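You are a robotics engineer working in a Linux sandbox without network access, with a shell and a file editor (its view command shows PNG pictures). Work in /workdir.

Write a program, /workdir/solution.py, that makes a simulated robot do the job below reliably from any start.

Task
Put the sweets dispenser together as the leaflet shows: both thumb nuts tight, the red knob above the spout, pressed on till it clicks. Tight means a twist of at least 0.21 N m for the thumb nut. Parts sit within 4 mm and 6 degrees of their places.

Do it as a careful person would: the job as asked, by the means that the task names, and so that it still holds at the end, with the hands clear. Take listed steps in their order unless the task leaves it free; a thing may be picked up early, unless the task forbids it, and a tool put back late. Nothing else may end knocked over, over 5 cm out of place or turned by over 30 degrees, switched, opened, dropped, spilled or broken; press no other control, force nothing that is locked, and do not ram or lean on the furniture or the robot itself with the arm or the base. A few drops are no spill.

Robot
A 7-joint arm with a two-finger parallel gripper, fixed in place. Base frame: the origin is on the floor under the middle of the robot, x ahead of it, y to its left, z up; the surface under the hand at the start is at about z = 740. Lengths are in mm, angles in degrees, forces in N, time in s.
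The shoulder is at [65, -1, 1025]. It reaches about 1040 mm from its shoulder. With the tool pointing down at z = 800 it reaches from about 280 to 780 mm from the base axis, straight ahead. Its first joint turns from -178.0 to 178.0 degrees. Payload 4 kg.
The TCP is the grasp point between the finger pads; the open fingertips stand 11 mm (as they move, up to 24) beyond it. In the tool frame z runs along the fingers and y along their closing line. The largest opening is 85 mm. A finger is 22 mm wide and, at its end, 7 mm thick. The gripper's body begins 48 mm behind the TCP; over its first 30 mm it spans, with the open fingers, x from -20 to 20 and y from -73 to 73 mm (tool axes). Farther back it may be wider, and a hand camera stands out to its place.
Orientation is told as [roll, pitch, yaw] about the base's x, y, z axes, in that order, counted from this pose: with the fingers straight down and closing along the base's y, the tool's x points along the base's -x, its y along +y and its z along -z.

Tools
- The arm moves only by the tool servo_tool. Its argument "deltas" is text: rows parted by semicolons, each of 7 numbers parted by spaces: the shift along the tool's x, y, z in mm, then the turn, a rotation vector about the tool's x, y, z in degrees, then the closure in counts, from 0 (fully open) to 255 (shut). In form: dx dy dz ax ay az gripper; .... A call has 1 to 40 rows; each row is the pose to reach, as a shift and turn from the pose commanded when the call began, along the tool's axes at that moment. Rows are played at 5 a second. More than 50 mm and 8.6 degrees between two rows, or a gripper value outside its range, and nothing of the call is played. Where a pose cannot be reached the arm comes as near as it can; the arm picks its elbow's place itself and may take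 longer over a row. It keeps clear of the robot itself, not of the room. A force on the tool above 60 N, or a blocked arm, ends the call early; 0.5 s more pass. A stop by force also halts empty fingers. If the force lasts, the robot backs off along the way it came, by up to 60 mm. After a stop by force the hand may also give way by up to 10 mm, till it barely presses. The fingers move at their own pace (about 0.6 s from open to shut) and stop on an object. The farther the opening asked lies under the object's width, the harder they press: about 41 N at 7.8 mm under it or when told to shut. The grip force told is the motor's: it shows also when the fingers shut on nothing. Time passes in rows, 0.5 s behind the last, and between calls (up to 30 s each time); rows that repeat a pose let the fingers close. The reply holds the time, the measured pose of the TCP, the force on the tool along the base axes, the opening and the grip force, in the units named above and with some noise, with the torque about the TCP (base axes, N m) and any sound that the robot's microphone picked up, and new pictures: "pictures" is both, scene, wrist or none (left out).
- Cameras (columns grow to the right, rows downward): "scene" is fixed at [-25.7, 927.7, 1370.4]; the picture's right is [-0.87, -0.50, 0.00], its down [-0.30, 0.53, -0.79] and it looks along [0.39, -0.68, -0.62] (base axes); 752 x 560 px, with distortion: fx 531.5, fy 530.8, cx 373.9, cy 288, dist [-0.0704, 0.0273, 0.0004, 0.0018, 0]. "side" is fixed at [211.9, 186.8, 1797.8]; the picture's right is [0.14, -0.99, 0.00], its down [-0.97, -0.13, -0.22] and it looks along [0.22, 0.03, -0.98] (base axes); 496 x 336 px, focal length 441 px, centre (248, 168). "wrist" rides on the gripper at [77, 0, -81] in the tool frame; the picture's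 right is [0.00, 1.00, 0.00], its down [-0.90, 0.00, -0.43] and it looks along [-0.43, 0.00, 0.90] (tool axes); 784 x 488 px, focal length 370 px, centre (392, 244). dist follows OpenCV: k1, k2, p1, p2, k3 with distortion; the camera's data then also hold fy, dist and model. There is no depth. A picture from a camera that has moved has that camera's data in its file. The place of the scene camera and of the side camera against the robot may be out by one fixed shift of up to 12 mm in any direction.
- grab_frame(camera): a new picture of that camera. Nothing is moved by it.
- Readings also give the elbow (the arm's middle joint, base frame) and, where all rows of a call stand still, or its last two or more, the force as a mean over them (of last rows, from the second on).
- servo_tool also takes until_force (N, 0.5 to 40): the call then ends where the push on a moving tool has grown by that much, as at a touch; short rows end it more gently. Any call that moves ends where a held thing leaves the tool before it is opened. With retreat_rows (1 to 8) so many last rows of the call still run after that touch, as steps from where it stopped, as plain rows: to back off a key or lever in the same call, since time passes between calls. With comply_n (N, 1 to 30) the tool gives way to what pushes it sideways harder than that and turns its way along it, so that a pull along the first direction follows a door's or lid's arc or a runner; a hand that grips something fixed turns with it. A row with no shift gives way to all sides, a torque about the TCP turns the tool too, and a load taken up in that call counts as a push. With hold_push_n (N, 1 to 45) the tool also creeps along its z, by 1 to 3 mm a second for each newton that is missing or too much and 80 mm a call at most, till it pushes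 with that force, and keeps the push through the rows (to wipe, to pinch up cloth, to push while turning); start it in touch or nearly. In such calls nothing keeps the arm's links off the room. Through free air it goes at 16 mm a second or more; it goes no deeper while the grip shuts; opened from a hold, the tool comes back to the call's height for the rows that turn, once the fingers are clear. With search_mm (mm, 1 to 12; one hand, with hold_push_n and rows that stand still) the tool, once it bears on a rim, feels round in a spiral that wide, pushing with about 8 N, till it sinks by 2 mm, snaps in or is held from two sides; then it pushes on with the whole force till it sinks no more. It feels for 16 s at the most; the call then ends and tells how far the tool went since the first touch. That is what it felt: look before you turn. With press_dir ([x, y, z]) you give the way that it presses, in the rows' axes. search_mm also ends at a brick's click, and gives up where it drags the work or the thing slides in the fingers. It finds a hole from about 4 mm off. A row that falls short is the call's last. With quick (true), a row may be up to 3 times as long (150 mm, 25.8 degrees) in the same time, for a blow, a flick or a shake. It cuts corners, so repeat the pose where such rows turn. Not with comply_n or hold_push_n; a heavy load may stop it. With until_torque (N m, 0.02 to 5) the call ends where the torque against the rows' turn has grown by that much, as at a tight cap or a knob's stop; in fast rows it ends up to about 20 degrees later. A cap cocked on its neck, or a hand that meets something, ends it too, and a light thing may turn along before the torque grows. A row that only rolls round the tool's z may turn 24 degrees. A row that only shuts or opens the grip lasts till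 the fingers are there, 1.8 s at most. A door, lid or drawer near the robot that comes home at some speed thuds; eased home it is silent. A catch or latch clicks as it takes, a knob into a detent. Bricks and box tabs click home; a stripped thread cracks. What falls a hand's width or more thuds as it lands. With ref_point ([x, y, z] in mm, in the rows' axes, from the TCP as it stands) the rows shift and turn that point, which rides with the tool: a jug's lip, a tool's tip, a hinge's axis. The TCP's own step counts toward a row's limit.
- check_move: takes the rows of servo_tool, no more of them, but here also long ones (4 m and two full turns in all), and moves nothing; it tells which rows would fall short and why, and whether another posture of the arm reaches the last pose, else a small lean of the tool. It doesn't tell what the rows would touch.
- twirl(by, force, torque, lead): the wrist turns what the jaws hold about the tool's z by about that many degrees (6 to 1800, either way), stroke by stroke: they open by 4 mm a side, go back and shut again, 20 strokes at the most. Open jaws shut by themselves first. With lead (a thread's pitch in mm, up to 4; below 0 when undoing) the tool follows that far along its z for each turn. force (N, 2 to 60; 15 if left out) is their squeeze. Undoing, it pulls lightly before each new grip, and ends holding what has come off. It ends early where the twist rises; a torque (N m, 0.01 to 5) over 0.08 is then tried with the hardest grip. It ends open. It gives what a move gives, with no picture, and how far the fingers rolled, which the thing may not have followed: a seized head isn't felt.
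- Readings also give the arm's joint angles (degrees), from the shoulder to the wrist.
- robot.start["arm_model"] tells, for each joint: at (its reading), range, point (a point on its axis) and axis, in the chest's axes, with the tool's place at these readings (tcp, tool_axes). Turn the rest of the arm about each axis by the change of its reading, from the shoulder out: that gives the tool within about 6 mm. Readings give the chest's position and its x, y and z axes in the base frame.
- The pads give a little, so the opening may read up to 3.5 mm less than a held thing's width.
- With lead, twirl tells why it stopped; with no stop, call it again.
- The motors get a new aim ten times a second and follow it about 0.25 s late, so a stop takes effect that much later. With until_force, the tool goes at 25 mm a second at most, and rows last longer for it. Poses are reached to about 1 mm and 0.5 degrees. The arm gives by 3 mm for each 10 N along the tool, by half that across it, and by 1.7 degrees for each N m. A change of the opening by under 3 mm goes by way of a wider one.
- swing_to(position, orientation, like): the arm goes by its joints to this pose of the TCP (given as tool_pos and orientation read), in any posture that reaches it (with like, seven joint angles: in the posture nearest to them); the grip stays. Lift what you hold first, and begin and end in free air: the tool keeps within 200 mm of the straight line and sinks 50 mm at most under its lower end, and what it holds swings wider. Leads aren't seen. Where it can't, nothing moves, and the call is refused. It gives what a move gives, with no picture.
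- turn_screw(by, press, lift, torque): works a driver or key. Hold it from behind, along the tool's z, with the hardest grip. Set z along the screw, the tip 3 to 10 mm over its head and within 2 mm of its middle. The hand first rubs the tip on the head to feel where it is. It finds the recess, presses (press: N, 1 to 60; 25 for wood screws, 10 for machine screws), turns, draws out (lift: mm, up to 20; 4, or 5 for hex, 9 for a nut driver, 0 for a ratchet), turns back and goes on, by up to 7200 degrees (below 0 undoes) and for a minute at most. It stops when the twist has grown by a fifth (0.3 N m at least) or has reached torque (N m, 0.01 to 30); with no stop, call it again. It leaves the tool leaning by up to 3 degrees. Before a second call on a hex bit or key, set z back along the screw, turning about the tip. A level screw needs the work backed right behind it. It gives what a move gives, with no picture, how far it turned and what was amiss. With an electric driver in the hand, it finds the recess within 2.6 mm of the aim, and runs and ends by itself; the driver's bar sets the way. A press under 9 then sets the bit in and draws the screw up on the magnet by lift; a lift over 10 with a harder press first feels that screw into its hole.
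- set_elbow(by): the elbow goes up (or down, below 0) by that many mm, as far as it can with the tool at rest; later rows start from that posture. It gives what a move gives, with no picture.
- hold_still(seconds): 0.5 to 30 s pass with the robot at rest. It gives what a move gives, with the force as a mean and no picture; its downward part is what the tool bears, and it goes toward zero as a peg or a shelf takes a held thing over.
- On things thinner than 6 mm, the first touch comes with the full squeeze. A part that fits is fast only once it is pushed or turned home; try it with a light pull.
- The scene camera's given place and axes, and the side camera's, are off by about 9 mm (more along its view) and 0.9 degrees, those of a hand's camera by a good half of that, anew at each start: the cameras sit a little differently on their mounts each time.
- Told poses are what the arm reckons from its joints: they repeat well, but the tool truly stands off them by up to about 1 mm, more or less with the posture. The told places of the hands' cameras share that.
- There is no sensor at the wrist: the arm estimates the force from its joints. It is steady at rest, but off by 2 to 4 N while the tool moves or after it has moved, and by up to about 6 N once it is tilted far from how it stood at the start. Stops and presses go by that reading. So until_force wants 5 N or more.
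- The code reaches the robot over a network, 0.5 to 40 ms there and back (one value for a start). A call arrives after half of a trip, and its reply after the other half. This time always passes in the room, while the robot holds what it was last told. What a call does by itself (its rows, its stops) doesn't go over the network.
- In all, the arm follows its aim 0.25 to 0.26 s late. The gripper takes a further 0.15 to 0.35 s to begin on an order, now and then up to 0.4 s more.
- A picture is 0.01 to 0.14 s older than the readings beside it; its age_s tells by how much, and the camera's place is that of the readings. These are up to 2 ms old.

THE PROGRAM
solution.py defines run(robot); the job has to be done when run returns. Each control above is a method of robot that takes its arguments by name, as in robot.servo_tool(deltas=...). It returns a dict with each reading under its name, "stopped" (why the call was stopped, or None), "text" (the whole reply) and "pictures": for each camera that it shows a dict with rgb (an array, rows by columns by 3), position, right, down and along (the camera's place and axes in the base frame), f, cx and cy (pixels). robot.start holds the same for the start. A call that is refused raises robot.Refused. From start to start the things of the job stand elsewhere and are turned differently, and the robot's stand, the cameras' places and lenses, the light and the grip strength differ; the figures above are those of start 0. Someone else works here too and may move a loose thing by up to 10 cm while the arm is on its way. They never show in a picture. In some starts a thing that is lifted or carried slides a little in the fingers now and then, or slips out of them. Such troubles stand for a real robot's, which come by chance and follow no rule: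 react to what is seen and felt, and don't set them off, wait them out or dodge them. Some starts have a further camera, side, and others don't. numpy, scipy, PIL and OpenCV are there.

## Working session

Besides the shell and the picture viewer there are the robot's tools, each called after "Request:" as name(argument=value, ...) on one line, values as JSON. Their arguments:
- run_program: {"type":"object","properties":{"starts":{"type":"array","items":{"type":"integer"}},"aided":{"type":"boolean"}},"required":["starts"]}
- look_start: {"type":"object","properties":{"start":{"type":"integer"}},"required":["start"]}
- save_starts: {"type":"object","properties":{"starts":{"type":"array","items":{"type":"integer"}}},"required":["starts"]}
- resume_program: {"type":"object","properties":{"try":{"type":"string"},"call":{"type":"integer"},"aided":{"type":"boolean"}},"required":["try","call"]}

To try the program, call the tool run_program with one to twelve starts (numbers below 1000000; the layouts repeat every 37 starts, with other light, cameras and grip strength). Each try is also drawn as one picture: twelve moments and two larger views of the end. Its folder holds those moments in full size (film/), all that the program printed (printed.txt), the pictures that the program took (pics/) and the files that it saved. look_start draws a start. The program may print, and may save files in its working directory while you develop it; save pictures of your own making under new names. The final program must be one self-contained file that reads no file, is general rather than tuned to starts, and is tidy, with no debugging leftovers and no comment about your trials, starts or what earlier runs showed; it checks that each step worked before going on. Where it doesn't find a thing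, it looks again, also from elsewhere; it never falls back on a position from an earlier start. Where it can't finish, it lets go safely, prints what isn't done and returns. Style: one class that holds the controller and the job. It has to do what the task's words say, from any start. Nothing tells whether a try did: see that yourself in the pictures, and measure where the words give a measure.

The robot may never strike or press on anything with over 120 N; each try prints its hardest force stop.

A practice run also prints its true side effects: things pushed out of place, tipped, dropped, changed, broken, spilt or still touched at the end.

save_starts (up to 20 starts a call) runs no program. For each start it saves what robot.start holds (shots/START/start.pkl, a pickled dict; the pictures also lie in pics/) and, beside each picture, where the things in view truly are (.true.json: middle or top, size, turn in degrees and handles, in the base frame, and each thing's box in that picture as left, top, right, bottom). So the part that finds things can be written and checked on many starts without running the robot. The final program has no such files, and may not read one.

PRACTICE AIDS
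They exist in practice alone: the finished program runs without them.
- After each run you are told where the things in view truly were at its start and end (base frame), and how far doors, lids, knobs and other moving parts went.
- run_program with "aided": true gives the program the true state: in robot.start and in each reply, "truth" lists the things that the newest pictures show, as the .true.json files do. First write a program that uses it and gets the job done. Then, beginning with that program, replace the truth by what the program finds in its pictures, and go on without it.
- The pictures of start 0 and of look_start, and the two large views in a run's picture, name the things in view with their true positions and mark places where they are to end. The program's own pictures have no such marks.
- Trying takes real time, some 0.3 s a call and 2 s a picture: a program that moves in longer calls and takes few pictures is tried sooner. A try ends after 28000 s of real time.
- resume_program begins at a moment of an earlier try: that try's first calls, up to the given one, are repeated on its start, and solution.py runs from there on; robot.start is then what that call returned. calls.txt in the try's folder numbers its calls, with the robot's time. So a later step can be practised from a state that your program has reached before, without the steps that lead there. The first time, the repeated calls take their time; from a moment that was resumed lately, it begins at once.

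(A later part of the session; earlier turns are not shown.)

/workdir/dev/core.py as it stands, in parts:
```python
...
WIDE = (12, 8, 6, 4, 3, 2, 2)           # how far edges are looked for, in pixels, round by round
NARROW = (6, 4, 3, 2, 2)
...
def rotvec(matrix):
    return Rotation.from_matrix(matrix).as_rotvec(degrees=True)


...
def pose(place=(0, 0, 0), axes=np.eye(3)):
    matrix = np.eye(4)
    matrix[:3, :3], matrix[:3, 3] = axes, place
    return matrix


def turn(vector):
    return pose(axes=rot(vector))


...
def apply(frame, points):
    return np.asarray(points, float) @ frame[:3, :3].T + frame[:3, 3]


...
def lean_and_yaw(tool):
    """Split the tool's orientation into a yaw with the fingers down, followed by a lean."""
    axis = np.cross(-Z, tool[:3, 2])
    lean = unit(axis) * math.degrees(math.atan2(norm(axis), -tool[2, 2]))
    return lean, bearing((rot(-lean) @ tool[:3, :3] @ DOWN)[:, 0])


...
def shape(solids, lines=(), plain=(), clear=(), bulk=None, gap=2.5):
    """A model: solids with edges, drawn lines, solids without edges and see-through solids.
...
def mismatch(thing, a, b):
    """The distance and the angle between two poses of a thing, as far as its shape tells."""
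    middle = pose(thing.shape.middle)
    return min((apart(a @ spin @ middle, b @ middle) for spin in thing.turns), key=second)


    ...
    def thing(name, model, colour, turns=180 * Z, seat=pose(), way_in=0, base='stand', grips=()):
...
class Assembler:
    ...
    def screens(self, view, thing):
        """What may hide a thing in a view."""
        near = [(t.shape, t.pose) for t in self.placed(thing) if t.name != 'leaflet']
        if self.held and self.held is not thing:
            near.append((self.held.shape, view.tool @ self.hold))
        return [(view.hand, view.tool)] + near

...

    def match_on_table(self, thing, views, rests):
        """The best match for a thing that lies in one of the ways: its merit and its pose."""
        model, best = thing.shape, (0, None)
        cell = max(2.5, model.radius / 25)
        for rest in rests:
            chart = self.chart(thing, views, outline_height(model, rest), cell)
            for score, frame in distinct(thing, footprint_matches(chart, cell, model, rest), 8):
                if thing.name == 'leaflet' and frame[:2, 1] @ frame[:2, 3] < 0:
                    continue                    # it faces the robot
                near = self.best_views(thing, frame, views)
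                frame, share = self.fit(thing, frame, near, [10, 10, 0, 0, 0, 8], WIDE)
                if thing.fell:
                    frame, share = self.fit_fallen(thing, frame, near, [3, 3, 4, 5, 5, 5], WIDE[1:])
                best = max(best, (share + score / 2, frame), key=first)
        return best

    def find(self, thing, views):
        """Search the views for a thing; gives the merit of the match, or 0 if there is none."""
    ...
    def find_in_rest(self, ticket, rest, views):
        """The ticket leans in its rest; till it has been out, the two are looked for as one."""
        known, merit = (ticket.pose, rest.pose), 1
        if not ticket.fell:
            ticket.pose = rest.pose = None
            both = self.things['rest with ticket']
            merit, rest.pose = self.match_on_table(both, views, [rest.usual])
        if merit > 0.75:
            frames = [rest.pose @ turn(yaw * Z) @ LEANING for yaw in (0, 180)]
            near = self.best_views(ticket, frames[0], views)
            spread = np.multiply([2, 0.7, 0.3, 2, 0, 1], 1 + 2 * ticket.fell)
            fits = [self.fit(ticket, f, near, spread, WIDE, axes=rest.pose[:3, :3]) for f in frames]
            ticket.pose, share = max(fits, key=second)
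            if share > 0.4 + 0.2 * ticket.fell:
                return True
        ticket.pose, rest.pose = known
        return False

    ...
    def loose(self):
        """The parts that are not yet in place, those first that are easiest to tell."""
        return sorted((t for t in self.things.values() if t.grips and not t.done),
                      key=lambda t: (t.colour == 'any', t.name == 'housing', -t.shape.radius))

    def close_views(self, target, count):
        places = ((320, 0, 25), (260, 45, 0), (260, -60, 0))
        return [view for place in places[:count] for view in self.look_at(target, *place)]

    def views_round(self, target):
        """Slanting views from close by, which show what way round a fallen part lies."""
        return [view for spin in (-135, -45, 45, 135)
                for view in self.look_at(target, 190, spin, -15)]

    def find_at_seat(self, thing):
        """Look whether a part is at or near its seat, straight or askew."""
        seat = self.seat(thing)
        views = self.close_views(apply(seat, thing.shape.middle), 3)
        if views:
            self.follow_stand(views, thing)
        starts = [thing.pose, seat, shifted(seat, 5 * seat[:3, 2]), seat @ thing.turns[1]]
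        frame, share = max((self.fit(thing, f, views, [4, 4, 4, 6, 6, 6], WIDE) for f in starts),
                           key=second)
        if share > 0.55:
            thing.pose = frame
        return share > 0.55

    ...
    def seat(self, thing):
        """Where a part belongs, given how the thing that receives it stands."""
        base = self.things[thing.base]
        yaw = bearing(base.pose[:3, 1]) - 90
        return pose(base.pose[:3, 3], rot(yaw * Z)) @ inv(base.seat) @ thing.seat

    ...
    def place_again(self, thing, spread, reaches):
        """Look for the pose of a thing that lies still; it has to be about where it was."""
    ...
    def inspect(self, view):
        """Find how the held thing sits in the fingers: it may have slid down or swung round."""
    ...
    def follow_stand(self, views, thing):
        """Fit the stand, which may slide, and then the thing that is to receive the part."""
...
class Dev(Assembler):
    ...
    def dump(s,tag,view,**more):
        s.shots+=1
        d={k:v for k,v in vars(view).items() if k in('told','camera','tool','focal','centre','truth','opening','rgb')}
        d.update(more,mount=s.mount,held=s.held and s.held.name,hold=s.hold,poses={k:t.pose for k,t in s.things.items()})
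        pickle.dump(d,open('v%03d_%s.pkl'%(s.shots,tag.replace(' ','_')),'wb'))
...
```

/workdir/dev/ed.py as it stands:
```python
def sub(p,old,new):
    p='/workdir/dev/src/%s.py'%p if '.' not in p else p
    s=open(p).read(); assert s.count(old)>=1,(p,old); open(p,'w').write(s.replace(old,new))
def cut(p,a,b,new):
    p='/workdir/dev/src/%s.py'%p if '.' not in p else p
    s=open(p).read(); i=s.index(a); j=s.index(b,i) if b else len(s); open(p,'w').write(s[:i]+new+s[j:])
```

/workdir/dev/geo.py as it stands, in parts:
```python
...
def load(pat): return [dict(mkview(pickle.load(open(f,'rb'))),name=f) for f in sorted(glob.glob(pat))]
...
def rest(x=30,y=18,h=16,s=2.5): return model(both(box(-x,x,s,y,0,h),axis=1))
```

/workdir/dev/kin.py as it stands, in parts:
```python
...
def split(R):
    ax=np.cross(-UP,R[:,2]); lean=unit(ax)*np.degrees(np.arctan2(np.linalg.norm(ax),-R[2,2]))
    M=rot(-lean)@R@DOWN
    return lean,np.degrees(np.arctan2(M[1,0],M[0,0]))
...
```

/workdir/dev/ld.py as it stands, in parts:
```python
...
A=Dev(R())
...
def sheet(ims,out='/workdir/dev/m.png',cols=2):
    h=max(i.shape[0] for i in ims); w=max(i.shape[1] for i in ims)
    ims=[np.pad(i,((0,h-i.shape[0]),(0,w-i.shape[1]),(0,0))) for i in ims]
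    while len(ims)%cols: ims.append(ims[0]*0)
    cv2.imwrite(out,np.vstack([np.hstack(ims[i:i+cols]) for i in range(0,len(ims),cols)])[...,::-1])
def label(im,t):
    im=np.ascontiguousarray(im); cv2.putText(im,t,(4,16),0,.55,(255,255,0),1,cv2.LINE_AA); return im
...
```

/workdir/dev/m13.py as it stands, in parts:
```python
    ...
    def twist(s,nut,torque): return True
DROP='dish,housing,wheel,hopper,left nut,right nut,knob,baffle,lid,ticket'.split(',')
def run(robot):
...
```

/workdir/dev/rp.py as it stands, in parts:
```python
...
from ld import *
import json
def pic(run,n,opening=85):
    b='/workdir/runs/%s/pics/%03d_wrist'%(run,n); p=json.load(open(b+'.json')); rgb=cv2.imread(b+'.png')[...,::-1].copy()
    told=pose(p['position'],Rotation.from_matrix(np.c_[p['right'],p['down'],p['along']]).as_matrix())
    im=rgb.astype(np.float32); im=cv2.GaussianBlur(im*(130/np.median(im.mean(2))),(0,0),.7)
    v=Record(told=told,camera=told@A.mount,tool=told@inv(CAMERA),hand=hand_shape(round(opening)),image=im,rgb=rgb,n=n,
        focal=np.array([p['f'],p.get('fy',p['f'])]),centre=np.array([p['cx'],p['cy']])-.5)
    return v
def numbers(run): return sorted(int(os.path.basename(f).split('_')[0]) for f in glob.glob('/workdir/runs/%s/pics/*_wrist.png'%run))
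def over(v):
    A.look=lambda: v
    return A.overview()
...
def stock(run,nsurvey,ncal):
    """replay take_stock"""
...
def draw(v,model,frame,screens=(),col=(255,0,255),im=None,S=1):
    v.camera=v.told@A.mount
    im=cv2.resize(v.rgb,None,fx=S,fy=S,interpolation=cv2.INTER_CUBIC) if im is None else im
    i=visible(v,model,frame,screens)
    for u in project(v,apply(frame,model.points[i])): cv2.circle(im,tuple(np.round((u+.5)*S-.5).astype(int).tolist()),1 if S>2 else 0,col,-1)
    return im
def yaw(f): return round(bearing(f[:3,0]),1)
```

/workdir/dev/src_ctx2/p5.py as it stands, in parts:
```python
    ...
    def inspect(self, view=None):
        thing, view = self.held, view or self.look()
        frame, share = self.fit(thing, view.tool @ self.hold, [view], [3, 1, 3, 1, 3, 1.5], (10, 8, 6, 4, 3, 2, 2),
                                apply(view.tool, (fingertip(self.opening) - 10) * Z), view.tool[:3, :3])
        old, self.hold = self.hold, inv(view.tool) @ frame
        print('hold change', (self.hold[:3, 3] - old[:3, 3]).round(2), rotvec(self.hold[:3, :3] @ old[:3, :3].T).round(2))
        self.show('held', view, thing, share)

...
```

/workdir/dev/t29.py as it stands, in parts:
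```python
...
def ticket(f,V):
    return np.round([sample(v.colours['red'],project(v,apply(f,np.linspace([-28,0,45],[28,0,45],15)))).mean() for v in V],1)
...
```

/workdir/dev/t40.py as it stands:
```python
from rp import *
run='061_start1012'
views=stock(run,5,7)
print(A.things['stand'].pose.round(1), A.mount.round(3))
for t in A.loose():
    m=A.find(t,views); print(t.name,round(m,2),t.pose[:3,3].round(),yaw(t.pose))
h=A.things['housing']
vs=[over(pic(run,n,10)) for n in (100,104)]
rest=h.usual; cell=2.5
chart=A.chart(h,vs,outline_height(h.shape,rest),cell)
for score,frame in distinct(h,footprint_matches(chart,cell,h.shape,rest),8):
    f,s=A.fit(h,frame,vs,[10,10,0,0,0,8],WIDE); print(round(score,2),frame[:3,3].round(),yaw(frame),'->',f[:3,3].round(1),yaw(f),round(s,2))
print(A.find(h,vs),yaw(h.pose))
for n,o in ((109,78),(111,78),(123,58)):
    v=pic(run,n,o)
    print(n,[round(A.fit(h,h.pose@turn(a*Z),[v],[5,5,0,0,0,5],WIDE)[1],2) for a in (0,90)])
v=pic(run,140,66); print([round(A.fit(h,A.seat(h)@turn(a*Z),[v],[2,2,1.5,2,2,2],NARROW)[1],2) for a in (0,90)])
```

```bash
cd /workdir/dev; sed -n '/^class Dev/,$p' core.py | head -120; cat build.py; cat m11.py m14.py; cat ed.py
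```

```text
class Dev(Assembler):
    def __init__(s,robot,state=None):
        s.shots=0; s.bias=np.zeros(3)
        if state is None: super().__init__(Proxy(robot))
        else:
            d=pickle.loads(zlib.decompress(base64.b64decode(state))); s.robot=Proxy(robot); s.robot.n=d.pop('n')
            s.things=catalogue(); held=d.pop('held')
            for k,v in d.pop('things').items(): vars(s.things[k]).update(v)
            s.stand_lost=False; s.chance=np.random.default_rng(0); s.clicked=False; s.strength=36; vars(s).update(d); s.held=held and s.things[held]
            if 'tool_pos' in robot.start: s.note(robot.start)
    def mark(s,name,extra=None):
        d={k:v for k,v in vars(s).items() if k not in('robot','things','held','reply') and not callable(v)}
        d.update(n=s.robot.n,held=s.held and s.held.name,extra=extra,things={k:{a:b for a,b in vars(t).items() if a in('pose','done','fell')} for k,t in s.things.items()})
        pickle.dump(d,open('mark_%s.pkl'%name.replace(' ','_'),'wb')); print('== mark',name,'call',s.robot.n,'t',s.reply.get('t'),'cpu %.0f'%time.process_time())
    def look(s):
        v=super().look(); v.truth=s.robot.truth; v.opening=s.opening; v.rgb=s.robot.pic['rgb']; return v
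    def dump(s,tag,view,**more):
        s.shots+=1
        d={k:v for k,v in vars(view).items() if k in('told','camera','tool','focal','centre','truth','opening','rgb')}
        d.update(more,mount=s.mount,held=s.held and s.held.name,hold=s.hold,poses={k:t.pose for k,t in s.things.items()})
        pickle.dump(d,open('v%03d_%s.pkl'%(s.shots,tag.replace(' ','_')),'wb'))
    quiet=False
    def fit(s,thing,frame,views,*a,**k):
        new,share=super().fit(thing,frame,views,*a,**k)
        if not s.quiet: s.show(sys._getframe(1).f_code.co_name,views[-1],thing,share,new,frame,a,k)
        return new,share
    def show(s,tag,view,thing,share,frame=None,old=None,a=None,k=None):
        if frame is None: frame=old=view.tool@s.hold if thing is s.held else thing.pose
        s.dump(tag+'_'+thing.name,view,frame=frame,name=thing.name,old=old,args=a,kw=k)
        items=[(thing.shape,frame,s.screens(view,thing))]+[(t.shape,t.pose,s.screens(view,t)) for t in s.placed(thing) if t.name=='stand' and 0]
        cv2.imwrite('v%03d_%s_%s.jpg'%(s.shots,tag,thing.name.replace(' ','_')),draw(view,items)[::-1,::-1,::-1])
        err=''
        for t in view.truth or []:
            n,P=true_pose(t)
            if n in thing.name:
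                c=apply(frame,(thing.shape.rim.min(0)+thing.shape.rim.max(0))/2)
                if norm(c-t['centre'])<30: err=' err %s yaw %.1f tilt %s'%((c-t['centre']).round(1),wrap(bearing(frame[:3,1])-90-t['yaw'],180 if len(thing.turns)<12 else 30),t['tilt'])
        print('  v%03d %s %s %.2f d %s %s%s'%(s.shots,tag,thing.name,share,(frame-old)[:3,3].round(1),rotvec(frame[:3,:3]@old[:3,:3].T).round(1),err))
    def from_truth(s,truth):
        for t in truth:
            n,P=true_pose(t)
            if n=='nut': n='left nut' if s.things['left nut'].pose is None or apart(s.things['left nut'].pose,P)[0]<5 else 'right nut'
            s.things[n].pose=P
    def refind(s,thing):
        s.fingers(80); s.move(s.within_reach(shifted(s.tool,60*Z),720))
        p=thing.pose[:3,3]*[1,1,0]+TABLE*Z; old=thing.pose; thing.pose=None
        s.travel(s.within_reach(s.viewpoint(p,480,bearing(p)+180,25),710))
        T=[t for t in s.look().truth if NAMES[t['name']] in thing.name]
        t=min(T,key=lambda t:norm(np.array(t['centre'])[:2]-p[:2])+3*abs(t['centre'][2]-750)); print('  refound',t)
        thing.pose=true_pose(t)[1]
    def retry(s,name,job):
        for k in range(4):
            try: return job()
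            except LookupError as e:
                print('  !!',e,'t',s.reply['t']); s.refind(s.things[name])
        raise RuntimeError('gave up')
import sys,glob,pickle,zlib,base64
# build.py [main.py [mark.pkl]]
src=''.join(open(f).read() for f in sorted(glob.glob('/workdir/dev/src/p*.py')))
open('/workdir/dev/core.py','w').write(src+open('/workdir/dev/harness.py').read())
if len(sys.argv)>1 and sys.argv[1]=='final': open('/workdir/solution.py','w').write(src)
elif len(sys.argv)>1:
    st='None'
    if len(sys.argv)>2:
        raw=open(sys.argv[2],'rb').read(); st=repr(base64.b64encode(zlib.compress(raw)).decode()); print('resume call',pickle.loads(raw)['n'])
    open('/workdir/solution.py','w').write(src+open('/workdir/dev/harness.py').read()+'\nSTATE='+st+'\n'+open(sys.argv[1]).read())
class Job(Dev):
    quiet=True; told=set()
    def fit(s,thing,frame,views,*a,**k):
        new,share=Assembler.fit(s,thing,frame,views,*a,**k); who=sys._getframe(1).f_code.co_name
        if who in('place_again','confirm') or who=='follow_stand' and (a[0][0]<3 or norm((new-thing.pose)[:3,3])>2 and share>.6): s.show(who,views[-1],thing,share,new,frame,a,k)
        return new,share
    def inspect(s,view):
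        old=view.tool@s.hold; super().inspect(view); new=view.tool@s.hold
        s.show('inspect',view,s.held,Assembler.fit(s,s.held,new,[view],[0]*6,(2,))[1],new,old)
    def twist(s,nut,torque):
        r=super().twist(nut,torque); s.tw=getattr(s,'tw','')+('STF' if r else 'stf')[(torque!=SNUG)+(torque==FIRM)]; return r
    def tighten(s,nut):
        s.tw=''
        try: return super().tighten(nut)
        finally: print('  tighten N',s.strength,s.tw)
    def overview(s):
        v=super().overview(); s.dump('over',v,table=s.table); cv2.imwrite('v%03d_over.jpg'%s.shots,v.rgb[::-1,::-1,::-1]); v.n=s.shots
        for t in v.truth or []:
            n,P=true_pose(t); T=[x for x in s.things.values() if n in x.name and x.pose is not None and x is not s.held]
            if T:
                d=min(norm(apply(x.pose,x.shape.middle)[:2]-t['centre'][:2]) for x in T)
                if d>20 and (n,tuple(t['centre'])) not in s.told: s.told.add((n,tuple(t['centre']))); print('  TRUTH moved',n,t['centre'],t['yaw'],t['tilt'],round(d))
        return v
    def match_on_table(s,thing,views,rests):
        m,f=super().match_on_table(thing,views,rests); e=''
        if f is not None:
            c=apply(f,thing.shape.middle); T=[t for v in views for t in v.truth or [] if NAMES[t['name']] in thing.name]
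            e='at %s up %s yaw %.0f'%(c.round(0),f[2,:3].round(2),bearing(f[:3,1])-90)
            if T: t=min(T,key=lambda t:norm(c-t['centre'])); e+=' err %s tyaw %s tilt %s'%((c-t['centre']).round(0),t['yaw'],t['tilt'])
        print('  find',thing.name,'v%s'%[v.n for v in views][-3:],'%.2f'%m,e); return m,f
    near=1e9
    def note(s,reply):
        r=super().note(reply)
        if hasattr(s,'home'):
            P=s.forward(s.joints[None])[3][0]; d=norm(np.vstack([np.linspace(P[i],P[i+2],20) for i in (1,3)])[:,:2]-MAST,axis=1).min(); s.near=min(s.near,d)
            if d<80: print('   MAST %.0f'%d,s.joints.round(0),s.tool[:3,3].round(0))
        return r
    def calibrate(s):
        V=super().calibrate(); print('cal',len(V),s.mount[:3,3].round(1)); return V
    def plan(s,thing,*a):
        t=time.process_time(); p=super().plan(thing,*a)
        print('  plan',thing.name,p and '%d (grip %d w%.0f, %d, %d)'%(p.cost,p.grip.cost,p.grip.width,slant(-(p.start@p.grip.tool)[:3,2]),slant(-(p.goal@p.grip.tool)[:3,2])),'cpu %.0f'%(time.process_time()-t)); return p
    def offer(s,spin):
        r=super().offer(spin); print('  offer',r,'short %.1f'%s.shortfall(),s.reply['force']); return r
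    def grope(s):
        p=s.tool; super().grope(); print('  grope',(s.tool-p)[:3,3].round(1),'short %.1f'%s.shortfall(),s.reply['text'][:0],s.reply['stopped'])
    def seated(s,thing):
        r=super().seated(thing); d=inv(s.seat(thing))@thing.pose
        if norm(d[:3,3])<30: print('  seated',r,d[:3,3].round(1),np.round(mismatch(thing,thing.pose,s.seat(thing)),1))
        return r
    def attempt(s,thing):
        s.mark(thing.name+str(s.robot.n)); return super().attempt(thing)
    def back_off(s):
        print('  at t',s.reply['t'],'call',s.robot.n,'tool',s.tool[:3,3].round(0),'open',s.opening); return super().back_off()
def run(robot):
    a=Job(robot,STATE)
    if STATE: a.take_stock=lambda:None; inst=a.install; a.install=lambda t: t.done or inst(t)
    out=sys.stdout; sys.stdout=open('log.txt','w',buffering=1)
    try: a.assemble()
    finally:
        sys.stdout.close(); sys.stdout=out
        L=open('log.txt').read().split('\n'); print('placed',sum(t.done for t in a.things.values()),'mast %.0f'%a.near,'N',a.strength,[l for l in L if l.startswith(('Setback','Stopped'))][:12])
class Job(Dev):
    quiet=True; told=set()
    def fit(s,thing,frame,views,*a,**k):
        new,share=Assembler.fit(s,thing,frame,views,*a,**k); who=sys._getframe(1).f_code.co_name
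        if who in('place_again','confirm') or who=='follow_stand' and (a[0][0]<3 or norm((new-thing.pose)[:3,3])>2 and share>.6): s.show(who,views[-1],thing,share,new,frame,a,k)
        return new,share
    def inspect(s,view):
        old=view.tool@s.hold; super().inspect(view); new=view.tool@s.hold
        s.show('inspect',view,s.held,Assembler.fit(s,s.held,new,[view],[0]*6,(2,))[1],new,old)
    def twist(s,nut,torque):
        r=super().twist(nut,torque); s.tw=getattr(s,'tw','')+('STF' if r else 'stf')[(torque!=SNUG)+(torque==FIRM)]; return r
    def tighten(s,nut):
        s.tw=''
        try: return super().tighten(nut)
        finally: print('  tighten N',s.strength,s.tw)
    def overview(s):
        v=super().overview(); s.dump('over',v,table=s.table); cv2.imwrite('v%03d_over.jpg'%s.shots,v.rgb[::-1,::-1,::-1]); v.n=s.shots
        for t in v.truth or []:
            n,P=true_pose(t); T=[x for x in s.things.values() if n in x.name and x.pose is not None and x is not s.held]
            if T:
                d=min(norm(apply(x.pose,x.shape.middle)[:2]-t['centre'][:2]) for x in T)
                if d>20 and (n,tuple(t['centre'])) not in s.told: s.told.add((n,tuple(t['centre']))); print('  TRUTH moved',n,t['centre'],t['yaw'],t['tilt'],round(d))
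        return v
    def match_on_table(s,thing,views,rests):
        m,f=super().match_on_table(thing,views,rests); e=''
        if f is not None:
            c=apply(f,thing.shape.middle); T=[t for v in views for t in v.truth or [] if NAMES[t['name']] in thing.name]
            e='at %s up %s yaw %.0f'%(c.round(0),f[2,:3].round(2),bearing(f[:3,1])-90)
            if T: t=min(T,key=lambda t:norm(c-t['centre'])); e+=' err %s tyaw %s tilt %s'%((c-t['centre']).round(0),t['yaw'],t['tilt'])
        print('  find',thing.name,'v%s'%[v.n for v in views][-3:],'%.2f'%m,e); return m,f
    near=1e9
    def note(s,reply):
        r=super().note(reply)
        if hasattr(s,'home'):
            P=s.forward(s.joints[None])[3][0]; d=norm(np.vstack([np.linspace(P[i],P[i+2],20) for i in (1,3)])[:,:2]-MAST,axis=1).min(); s.near=min(s.near,d)
            if d<80: print('   MAST %.0f'%d,s.joints.round(0),s.tool[:3,3].round(0))
        return r
    def calibrate(s):
        V=super().calibrate(); print('cal',len(V),s.mount[:3,3].round(1)); return V
    def plan(s,thing,*a):
        t=time.process_time(); p=super().plan(thing,*a)
        print('  plan',thing.name,p and '%d (grip %d w%.0f, %d, %d)'%(p.cost,p.grip.cost,p.grip.width,slant(-(p.start@p.grip.tool)[:3,2]),slant(-(p.goal@p.grip.tool)[:3,2])),'cpu %.0f'%(time.process_time()-t)); return p
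    def offer(s,spin):
        r=super().offer(spin); print('  offer',r,'short %.1f'%s.shortfall(),s.reply['force']); return r
    def grope(s):
        p=s.tool; super().grope(); print('  grope',(s.tool-p)[:3,3].round(1),'short %.1f'%s.shortfall(),s.reply['text'][:0],s.reply['stopped'])
    def seated(s,thing):
        r=super().seated(thing); d=inv(s.seat(thing))@thing.pose
        if norm(d[:3,3])<30: print('  seated',r,d[:3,3].round(1),np.round(mismatch(thing,thing.pose,s.seat(thing)),1))
        return r
    def attempt(s,thing):
        s.mark(thing.name+str(s.robot.n)); return super().attempt(thing)
    def back_off(s):
        print('  at t',s.reply['t'],'call',s.robot.n,'tool',s.tool[:3,3].round(0),'open',s.opening); return super().back_off()
class Drop(Job):
    """Practice only: lets chosen parts go on their way, several times, and skips the other parts."""
    def bring(s,thing,spin):
        if not s.left: return super().bring(thing,spin)
        rnd=np.random.default_rng(int(s.reply['t']*10))
        s.lift(); goal=s.seat_tool(spin,thing.way_in+30); j=s.posture(goal)[1]; ends=[(t,s.room_at(t)) for t in (s.tool,goal)]
        path=next((p for p in (s.route(goal,j,z) for z in np.arange(s.cruising_height(goal),1300,25)) if s.clear(p,ends)),None)
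        path=[p for a,b in zip([s.tool,*path],path) for p in between(a,b)] if path and s.playable(path) else [s.tool]
        k=int(rnd.random()**1.5*.6*len(path)); s.left-=1; s.n_att=0
        if k>8: s.follow(path[:k-8])
        part=[s.tool]*2+path[max(0,k-8):k+1]; op=round(255*(1-min(OPEN,s.opening+12)/OPEN))
        s.note(s.robot.servo_tool(deltas=s.rows(part,[s.closure]*(len(part)-3)+[op]*3)))
        print('  DROP',thing.name,k,len(path),s.tool[:3,3].round(0)); s.robot.hold_still(seconds=2); s.score.append([thing.name,0]); s.fingers(0)
        print('  NOT DROPPED'); raise RuntimeError('still held')
    def attempt(s,thing):
        if s.score and s.score[-1][0]==thing.name:
            s.score[-1][1]+=1
            if s.score[-1][1]>9: raise LookupError('gave up')
        return super().attempt(thing)
    def tighten(s,nut):
        s.strength=99; return super().tighten(nut)
    def twist(s,nut,torque): return True
    def assemble(s):
        s.score=[]; s.take_stock()
        for name,n in PLAN:
            s.left=n; th=s.things[name]
            for k in range(3):
                try: s.install(th); break
                except RuntimeError as e: print('Setback: again',e); s.back_off()
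                except LookupError as e:
                    print('Stopped',e); s.score.append(['FAIL',name]); s.back_off()
                    if name in('housing','hopper','wheel'): return
                    break
PLAN=[('dish',1),('housing',0),('wheel',0),('hopper',0),('knob',2),('baffle',1),('lid',4)]
def run(robot):
    a=Drop(robot,STATE)
    out=sys.stdout; sys.stdout=open('log.txt','w',buffering=1)
    try: a.assemble()
    finally:
        sys.stdout.close(); sys.stdout=out; print('mast %.0f'%a.near,'N',a.strength,' '.join('%s:%s'%tuple(x) for x in a.score))
def sub(p,old,new):
    p='/workdir/dev/src/%s.py'%p if '.' not in p else p
    s=open(p).read(); assert s.count(old)>=1,(p,old); open(p,'w').write(s.replace(old,new))
def cut(p,a,b,new):
    p='/workdir/dev/src/%s.py'%p if '.' not in p else p
    s=open(p).read(); i=s.index(a); j=s.index(b,i) if b else len(s); open(p,'w').write(s[:i]+new+s[j:])
```

```bash
cd /workdir/dev; sed -i 's/^import json$/import json\nA.quiet=True/' rp.py; OMP_NUM_THREADS=1 python3 t40.py
```

```text
[[  0.7   0.7  -0.  531.8]
 [ -0.7   0.7  -0.  418.8]
 [  0.    0.    1.  739.1]
 [  0.    0.    0.    1. ]] [[ 1.     0.004 -0.004  3.511]
 [-0.004  1.     0.002 -2.741]
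 [ 0.004 -0.002  1.     2.777]
 [ 0.     0.     0.     1.   ]]
hopper 1.33 [595. 530. 740.] 128.2
lid 1.32 [740. 350. 740.] 3.1
baffle 1.27 [676. 198. 740.] 110.8
wheel 1.07 [185. 498. 759.] -59.7
knob 1.28 [399. 271. 740.] 21.3
left nut 1.23 [681.  38. 740.] 0.3
right nut 1.18 [535. 184. 740.] 10.0
dish 1.14 [620. 105. 740.] 104.5
ticket 1 [764.  84. 745.] -81.4
housing 1.14 [407. 629. 740.] -0.8
0.64 [408. 632. 740.] 0.0 -> [406.3 630.4 740. ] -0.7 0.63
0.64 [408. 632. 740.] 90.0 -> [406.8 630.5 740. ] 88.7 0.65
0.31 [402. 632. 740.] 50.0 -> [403.3 630.3 740. ] 51.0 0.24
0.31 [400. 630. 740.] 130.0 -> [401.  629.1 740. ] 128.6 0.28
0.23 [568. 562. 740.] 130.0 -> [566.3 562.6 740. ] 122.8 0.21
0.23 [640. 480. 740.] 60.0 -> [636.4 481.5 740. ] 53.7 0.34
0.22 [560. 555. 740.] 40.0 -> [559.4 555.2 740. ] 44.1 0.25
0.21 [215. 535. 740.] 170.0 -> [212.7 532.7 740. ] 167.1 0.16
0.9694451875642899 88.7
109 [np.float64(0.49), np.float64(0.79)]
111 [np.float64(0.45), np.float64(0.79)]
123 [np.float64(0.41), np.float64(0.7)]
[np.float64(0.48), np.float64(0.73)]
```

```bash
cd /workdir/dev; cat > t41.py <<'E'
from rp import *
run='061_start1011'
print(numbers(run)[:16])
ims=[]
for n in (743,745,756,761,763,770,778,787):
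    v=pic(run,n); print(n,v.tool[:3,3].round(1),np.round(lean_and_yaw(v.tool)[0],1),round(lean_and_yaw(v.tool)[1],1))
    c=v.rgb[160:380,352:442]; c=np.clip(c*1.4,0,255).astype(np.uint8)
    ims.append(label(cv2.resize(c,None,fx=2.6,fy=4,interpolation=cv2.INTER_CUBIC),str(n)))
sheet(ims,cols=8)
E
OMP_NUM_THREADS=1 python3 t41.py; head -50 ../runs/061_start1011/calls.txt | grep -n grab | tr '\n' ' '
```

```text
[0, 1, 6, 9, 13, 18, 21, 25, 28, 31, 35, 38, 45, 48, 53, 56]
743 [754.1  37.1 852.6] [-15.8   2.5   0. ] 104.5
745 [750.8  26.6 822.3] [-16.1   1.9   0. ] 107.2
756 [750.6  19.1 795.1] [-16.5   1.6   0. ] 107.1
761 [ 455.8  349.8 1078.7] [-10.9 -10.9   0. ] 134.4
763 [ 456.5  349.9 1057.9] [-10.9 -10.9   0. ] 134.4
770 [ 455.4  350.1 1058.8] [-11.5 -11.    0. ] 134.5
778 [ 456.7  350.2 1058.6] [-11.1 -10.9   0. ] 134.5
787 [ 446.9  358.6 1087.6] [-9.7 -9.8  0. ] 134.5
1:1 3.3 s grab_frame 5:5 8.9 s grab_frame 8:8 11.6 s grab_frame 11:11 14.2 s grab_frame 15:15 22.3 s grab_frame 18:18 25.6 s grab_frame 21:21 28.2 s grab_frame 24:24 30.5 s grab_frame 27:27 32.9 s grab_frame 30:30 37.0 s grab_frame 33:33 39.5 s grab_frame 38:38 63.4 s grab_frame 41:41 65.8 s grab_frame 45:45 73.0 s grab_frame 47:47 77.0 s grab_frame 
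```

View /workdir/dev/m.png

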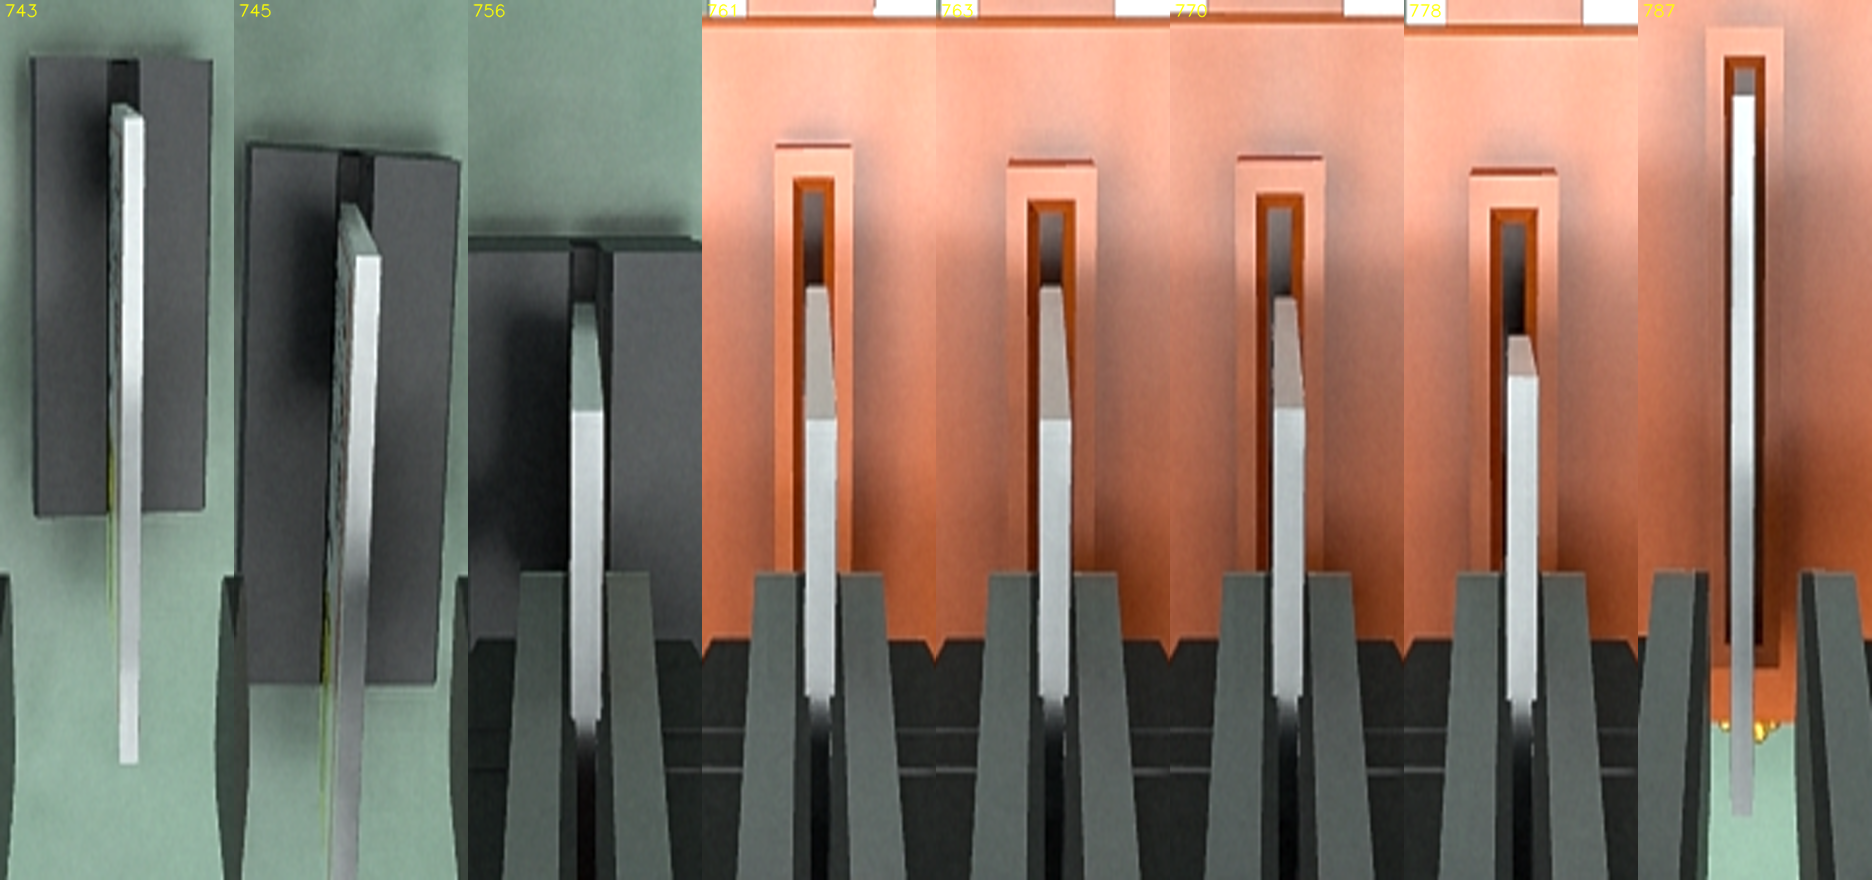

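```bash
cd /workdir/dev; cat > t42.py <<'E'
from rp import *
run='061_start1011'
views=stock(run,4,7)
T=A.things; st=T['stand']
print(st.pose[:3,3].round(1),yaw(st.pose), A.mount[:3,3].round(2))
for t in A.loose(): A.find(t,views)
for k in 'dish,housing,wheel,hopper,left nut,right nut,knob,baffle,lid'.split(','):
    T[k].pose=A.seat(T[k]); T[k].done=True
tk=T['ticket']
vs=[over(pic(run,n,22)) for n in (733,737)]
A.find(tk,vs); print('ticket',tk.pose[:3,3].round(1),yaw(tk.pose),'rest',T['rest'].pose[:3,3].round(1),yaw(T['rest'].pose))
ims=[]
def crop(v,items):
    im=None
    for (th,f,col) in items: im=draw(v,th.shape,f,A.screens(v,th),col,im,4)
    return label(im[160*4:380*4,352*4:442*4],str(v.n))
for n,o,sp,r in ((743,26,5,WIDE),(745,26,2,NARROW),(756,2,2,NARROW)):
    v=pic(run,n,o); A.look=lambda: v
    old=tk.pose; f=A.place_again(tk,sp,r); print(n,(inv(old)@f)[:3,3].round(1),(inv(T['rest'].pose)@f)[:3,3].round(1))
    if n!=756: tk.pose=f
    ims.append(crop(v,[(tk,f,(255,0,255)),(T['rest'],T['rest'].pose,(0,255,255))]))
A.held,A.hold,A.opening=tk,inv(v.tool)@tk.pose,2; h0=A.hold; print(h0.round(2))
for n in (761,763,770,778):
    v=pic(run,n,2); A.tool=v.tool; A.inspect(v); A.follow_stand([v],tk); d=inv(h0)@A.hold
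    s=inv(A.seat(tk))@v.tool@A.hold
    print(n,'hold change',d[:3,3].round(1),rotvec(d[:3,:3]).round(1),'vs seat',s[:3,3].round(1),'lid',(inv(A.seat(T['lid']))@T['lid'].pose)[:3,3].round(1))
    ims.append(crop(v,[(tk,v.tool@A.hold,(255,0,255)),(T['lid'],T['lid'].pose,(0,255,255))]))
sheet(ims[1:6],cols=5)
pickle.dump((A.mount,{k:t.pose for k,t in T.items()},h0,A.hold),open('s1011.pkl','wb'))
E
OMP_NUM_THREADS=1 python3 t42.py
```

```text
[458.9 347.8 738.8] -45.0 [-1.6  -2.87  6.23]
ticket [747.3  10.6 744.6] 103.5 rest [747.7   9.7 740. ] 102.6
743 [-3.1 -0.3  0. ] [-2.1 -0.1  4.6]
745 [-0.4 -0.2  0. ] [-2.5 -0.3  4.6]
756 [-0.1  1.  -0.1] [-2.7  0.7  4.6]
[[-0.96 -0.05  0.27 -3.1 ]
 [-0.04  1.    0.04 -0.37]
 [-0.27  0.03 -0.96 51.8 ]
 [ 0.    0.    0.    1.  ]]
761 hold change [ 0.6 -0.2 -5.2] [ 0.2 -0.8  0.3] vs seat [ 6.1  0.3 41.7] lid [0.2 0.1 0. ]
763 hold change [ 0.2 -0.1 -5.2] [ 0.4 -0.4  0.3] vs seat [ 7.2  0.8 20.9] lid [0.3 0.3 0. ]
770 hold change [-0.4  0.  -5.2] [0.9 0.3 0.6] vs seat [ 7.2 -0.2 21.8] lid [0.5 0.4 0. ]
778 hold change [ 0.   0.2 -5.2] [ 1.1 -0.1  0.7] vs seat [ 7.  -0.4 21.6] lid [0.6 1.4 0. ]
```

View /workdir/dev/m.png

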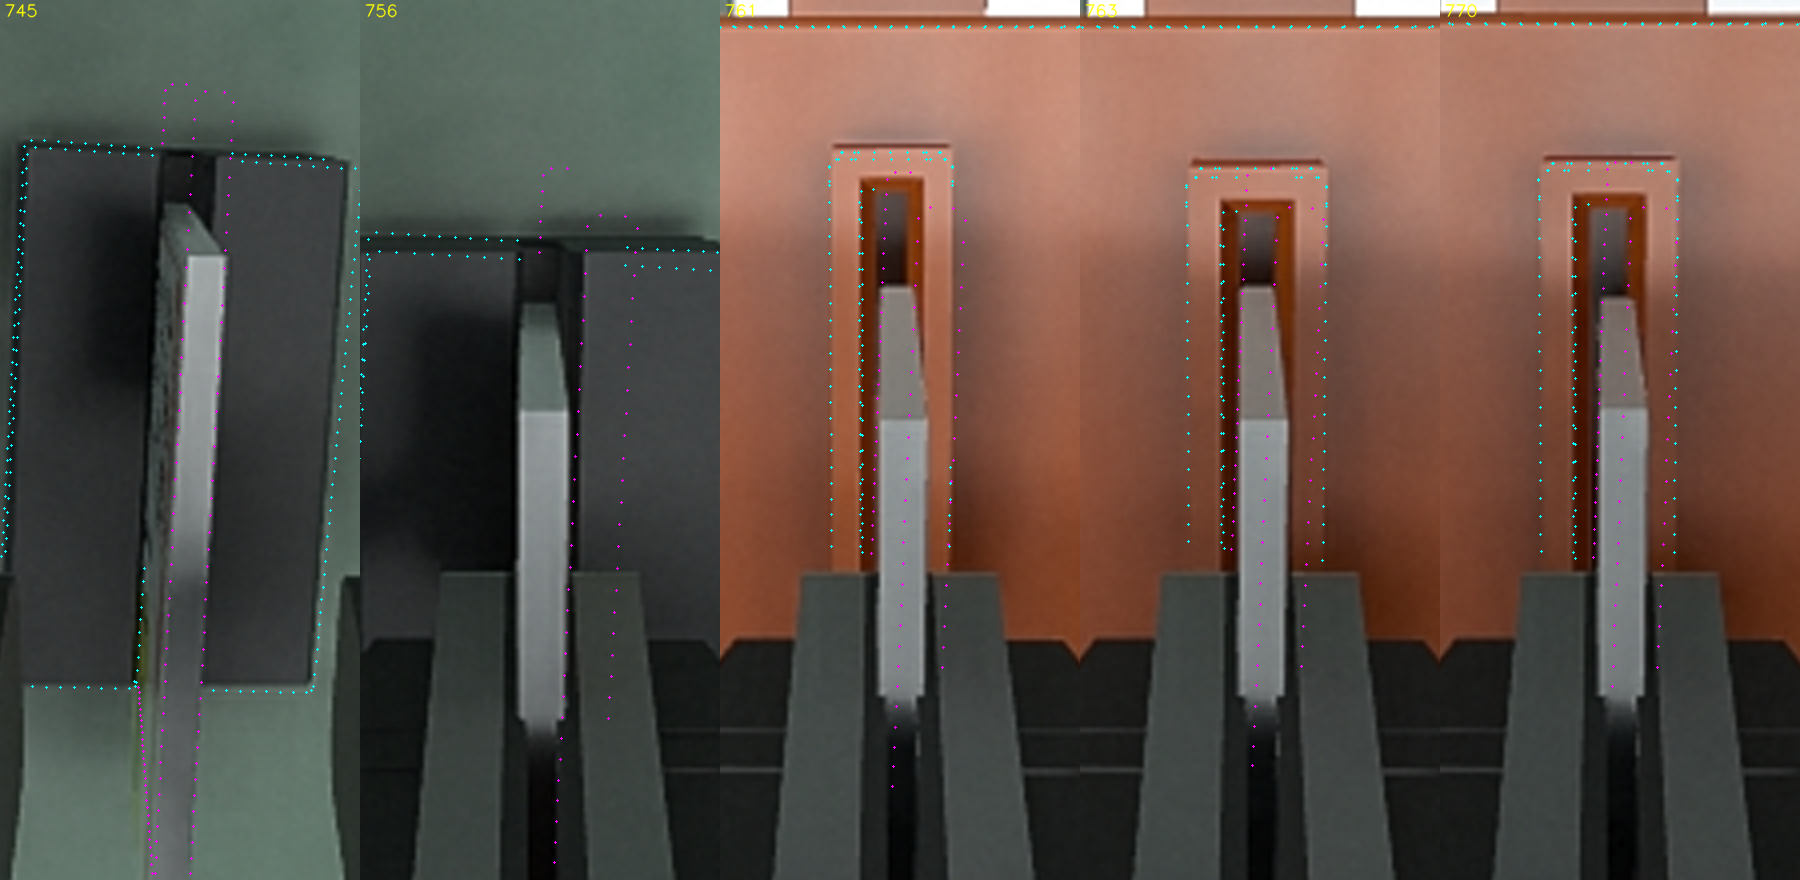

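```bash
cd /workdir/dev; python3 - <<'E'
from rp import *
run='061_start1011'
ns=[n for n in numbers(run) if 680<n<744]; print(ns)
sheet([label(pic(run,n).rgb[100:400,242:542].copy(),str(n)) for n in ns],cols=6)
E
sed -n 655,682p ../runs/061_start1011/calls.txt | tr '\n' ';'
```

```text
[682, 686, 689, 693, 695, 706, 722, 726, 730, 733, 737, 743]
655 1698.7 s swing_to;656 1699.9 s swing_to;657 1700.8 s swing_to;658 1702.0 s swing_to;659 1703.0 s swing_to;660 1703.9 s swing_to;661 1705.7 s swing_to;662 1706.6 s servo_tool;663 1706.6 s grab_frame;664 1706.9 s check_move;665 1712.0 s servo_tool;666 1715.7 s servo_tool;667 1715.7 s grab_frame;668 1715.9 s check_move;669 1720.2 s servo_tool;670 1722.5 s servo_tool;671 1722.5 s grab_frame;672 1722.7 s check_move;673 1726.0 s servo_tool;674 1726.0 s grab_frame;675 1726.2 s check_move;676 1730.5 s servo_tool;677 1732.8 s servo_tool;678 1732.8 s grab_frame;679 1735.8 s servo_tool;680 1735.8 s check_move;681 1740.2 s servo_tool;682 1743.5 s servo_tool;
```

View /workdir/dev/m.png

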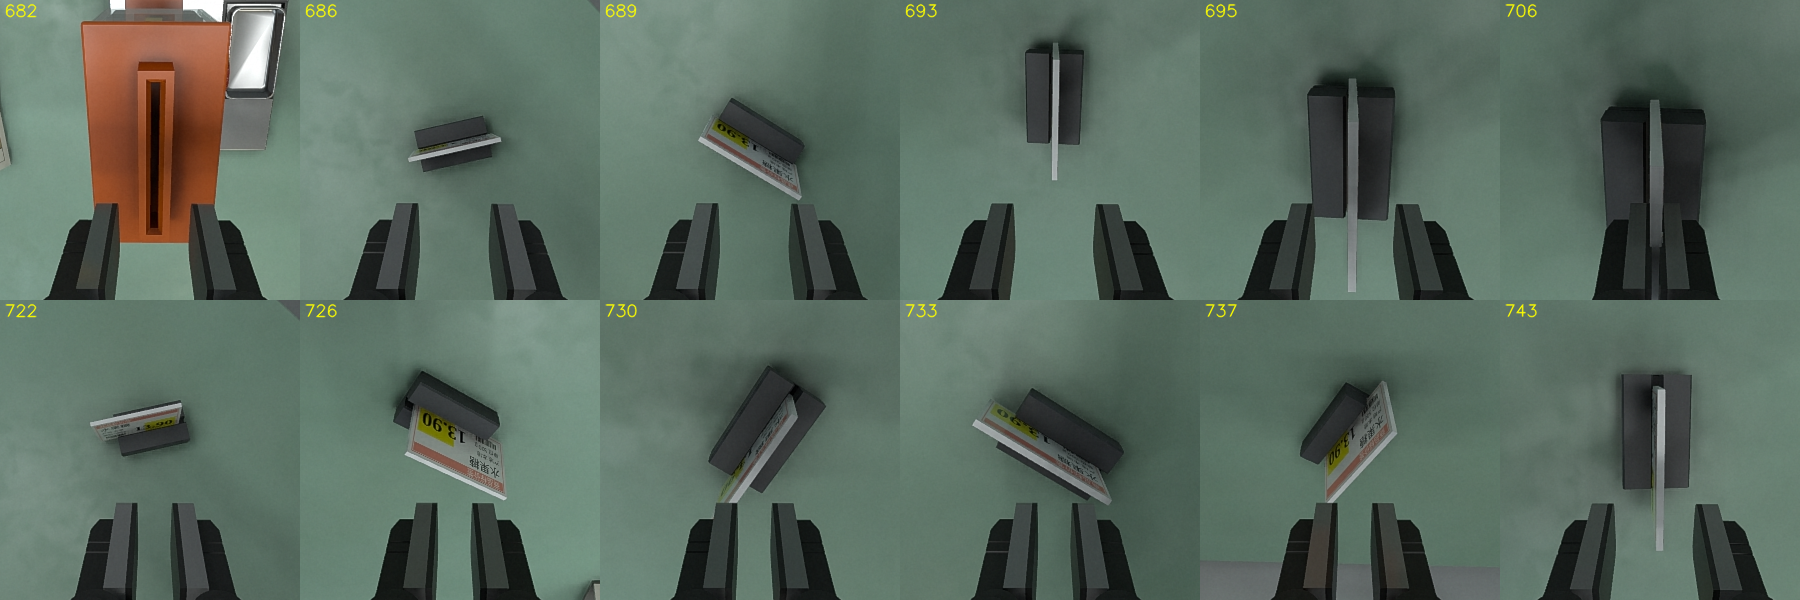

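```bash
cd /workdir/runs; for p in dish housing wheel hopper baffle lid ticket; do echo -n "$p confirm: "; cat 04[3-9]*/log.txt 05*/log.txt 2>/dev/null | grep " confirm $p " | awk '{print $4}' | sort -n | awk '{a[NR]=$1} END {printf "n=%d ", NR; for(i=1;i<=8&&i<=NR;i++) printf "%s ",a[i]; printf "... q25 %s med %s max %s\n", a[int(NR/4)+1], a[int(NR/2)+1], a[NR]}'; done; for p in dish housing wheel hopper nut knob baffle lid ticket; do echo -n "$p place_again: "; cat 04[3-9]*/log.txt 05*/log.txt 2>/dev/null | grep " place_again .*$p " | sed 's/left //;s/right //' | awk '{print $4}' | sort -n | awk '{a[NR]=$1} END {printf "n=%d ", NR; printf "q5 %s q25 %s med %s max %s\n", a[int(NR/20)+1], a[int(NR/4)+1], a[int(NR/2)+1], a[NR]}'; done;  cat 04[3-9]*/log.txt 05*/log.txt | grep "seated False" | head -30
```

```text
dish confirm: n=43 0.69 0.72 0.75 0.76 0.77 0.77 0.79 0.80 ... q25 0.83 med 0.87 max 0.93
housing confirm: n=41 0.73 0.75 0.76 0.77 0.79 0.80 0.80 0.80 ... q25 0.80 med 0.83 max 0.87
wheel confirm: n=41 0.50 0.56 0.59 0.66 0.68 0.68 0.68 0.74 ... q25 0.77 med 0.82 max 0.89
hopper confirm: n=42 0.81 0.82 0.83 0.85 0.90 0.92 0.92 0.92 ... q25 0.92 med 0.95 max 0.98
baffle confirm: n=33 0.65 0.66 0.67 0.69 0.70 0.71 0.71 0.72 ... q25 0.72 med 0.76 max 0.89
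lid confirm: n=36 0.76 0.76 0.76 0.77 0.78 0.78 0.78 0.79 ... q25 0.79 med 0.83 max 0.91
ticket confirm: n=24 0.58 0.60 0.62 0.64 0.68 0.70 0.74 0.76 ... q25 0.74 med 0.92 max 0.97
dish place_again: n=276 q5 0.66 q25 0.77 med 0.83 max 0.96
housing place_again: n=203 q5 0.60 q25 0.76 med 0.80 max 0.87
wheel place_again: n=161 q5 0.77 q25 0.83 med 0.86 max 0.96
hopper place_again: n=313 q5 0.76 q25 0.84 med 0.89 max 0.98
nut place_again: n=258 q5 0.47 q25 0.64 med 0.70 max 0.88
knob place_again: n=225 q5 0.58 q25 0.65 med 0.71 max 0.89
baffle place_again: n=182 q5 0.86 q25 0.90 med 0.92 max 0.97
lid place_again: n=217 q5 0.72 q25 0.78 med 0.82 max 0.98
ticket place_again: n=201 q5 0.47 q25 0.85 med 0.92 max 0.97
```

```bash
cd /workdir/dev; python3 - <<'E'
from ed import *
sub('p4b','''    def match_on_table(self, thing, views, rests):''','''    def fit_about(self, thing, frames, views):
        """The best fit from starts at and round the poses, as one may cling to the wrong edges."""
        def fit(frame):
            return self.fit(thing, frame, views, [4, 4, 4, 6, 6, 6], (18, *WIDE),
                            apply(frame, thing.shape.middle))

        best, middle = max(map(fit, frames), key=second), pose(thing.shape.middle)
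        nudges = [nudge(sign * size * axis) for nudge, size in ((pose, 12), (turn, 15), (pose, 6))
                  for axis in (X, Y, Z) for sign in (1, -1)]
        for nudge in nudges:
            frame, share = fit(best[0] @ middle @ nudge @ inv(middle))
            if share > best[1] + 0.03:
                best = frame, share
        return best

    def match_on_table(self, thing, views, rests):''')
cut('p4b','''            spread = np.multiply([2, 0.7, 0.3, 2, 0, 1]''','''            if share > 0.4 + 0.2 * ticket.fell''','''            ticket.pose, share = self.fit_about(ticket, frames, near) if ticket.fell else max(
                (self.fit(ticket, frame, near, [2, 0.7, 0.3, 2, 0, 1], WIDE, axes=rest.pose[:3, :3])
                 for frame in frames), key=second)
''')
cut('p4b','''    def find_at_seat(self, thing):''','''        if share > 0.55:
            thing.pose''','''    def find_at_seat(self, thing):
        """Look whether a part is at or near its seat: straight, askew or the wrong way round."""
        seat = self.seat(thing)
        target = apply(seat, thing.shape.middle)
        views = self.close_views(target, 1) + self.views_round(target)
        if views:
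            self.follow_stand(views, thing)
        starts = [thing.pose] + [seat @ turn(yaw * Z) for yaw in (0, 90, 180)]
        frame, share = self.fit_about(thing, starts, views)
''')
E
python3 build.py; cat > t43.py <<'E'
from rp import *
import time
run='061_start1011'
T=A.things; tk=T['ticket']
A.mount,P,h0,h1=pickle.load(open('s1011.pkl','rb'))
for k,p in P.items(): T[k].pose=p; T[k].done=k not in('ticket','stand','leaflet','rest')
tk.fell=True
for ns in ((722,),(722,726,730,733,737)):
    vs=[pic(run,n,11) for n in ns]; t=time.time()
    print(A.find_in_rest(tk,T['rest'],vs),(inv(T['rest'].pose)@tk.pose).round(2)[:3,2:].T,A.fit(tk,tk.pose,vs,[0]*6,(2,))[1],time.time()-t)
v=pic(run,778,2); tk.pose=A.seat(tk)@pose(6*Z)
vs=[pic(run,n,11) for n in (790,793,798)]; seat=A.seat(tk); t=time.time()
f,s=A.fit_about(tk,[tk.pose]+[seat@turn(y*Z) for y in (0,90,180)],vs); print(apply(f,tk.shape.middle).round(1),s,mismatch(tk,f,seat),time.time()-t)
print(A.fit(tk,seat,vs,[4,4,4,6,6,6],WIDE)[1])
E
OMP_NUM_THREADS=1 python3 t43.py
```

```text
True [[ 0.01 -0.07  1.  ]
 [ 8.92 -2.1  -7.42]] 0.9357142857142857 0.4336421489715576
True [[-0.   -0.06  1.  ]
 [10.73  0.38  3.6 ]] 0.9135802469135802 1.7727372646331787
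[ 455.4  353.3 1014.9] 0.90715667311412 (np.float64(11.212626919097868), np.float64(15.139989909002066)) 1.4956767559051514
0.7016460905349794
```

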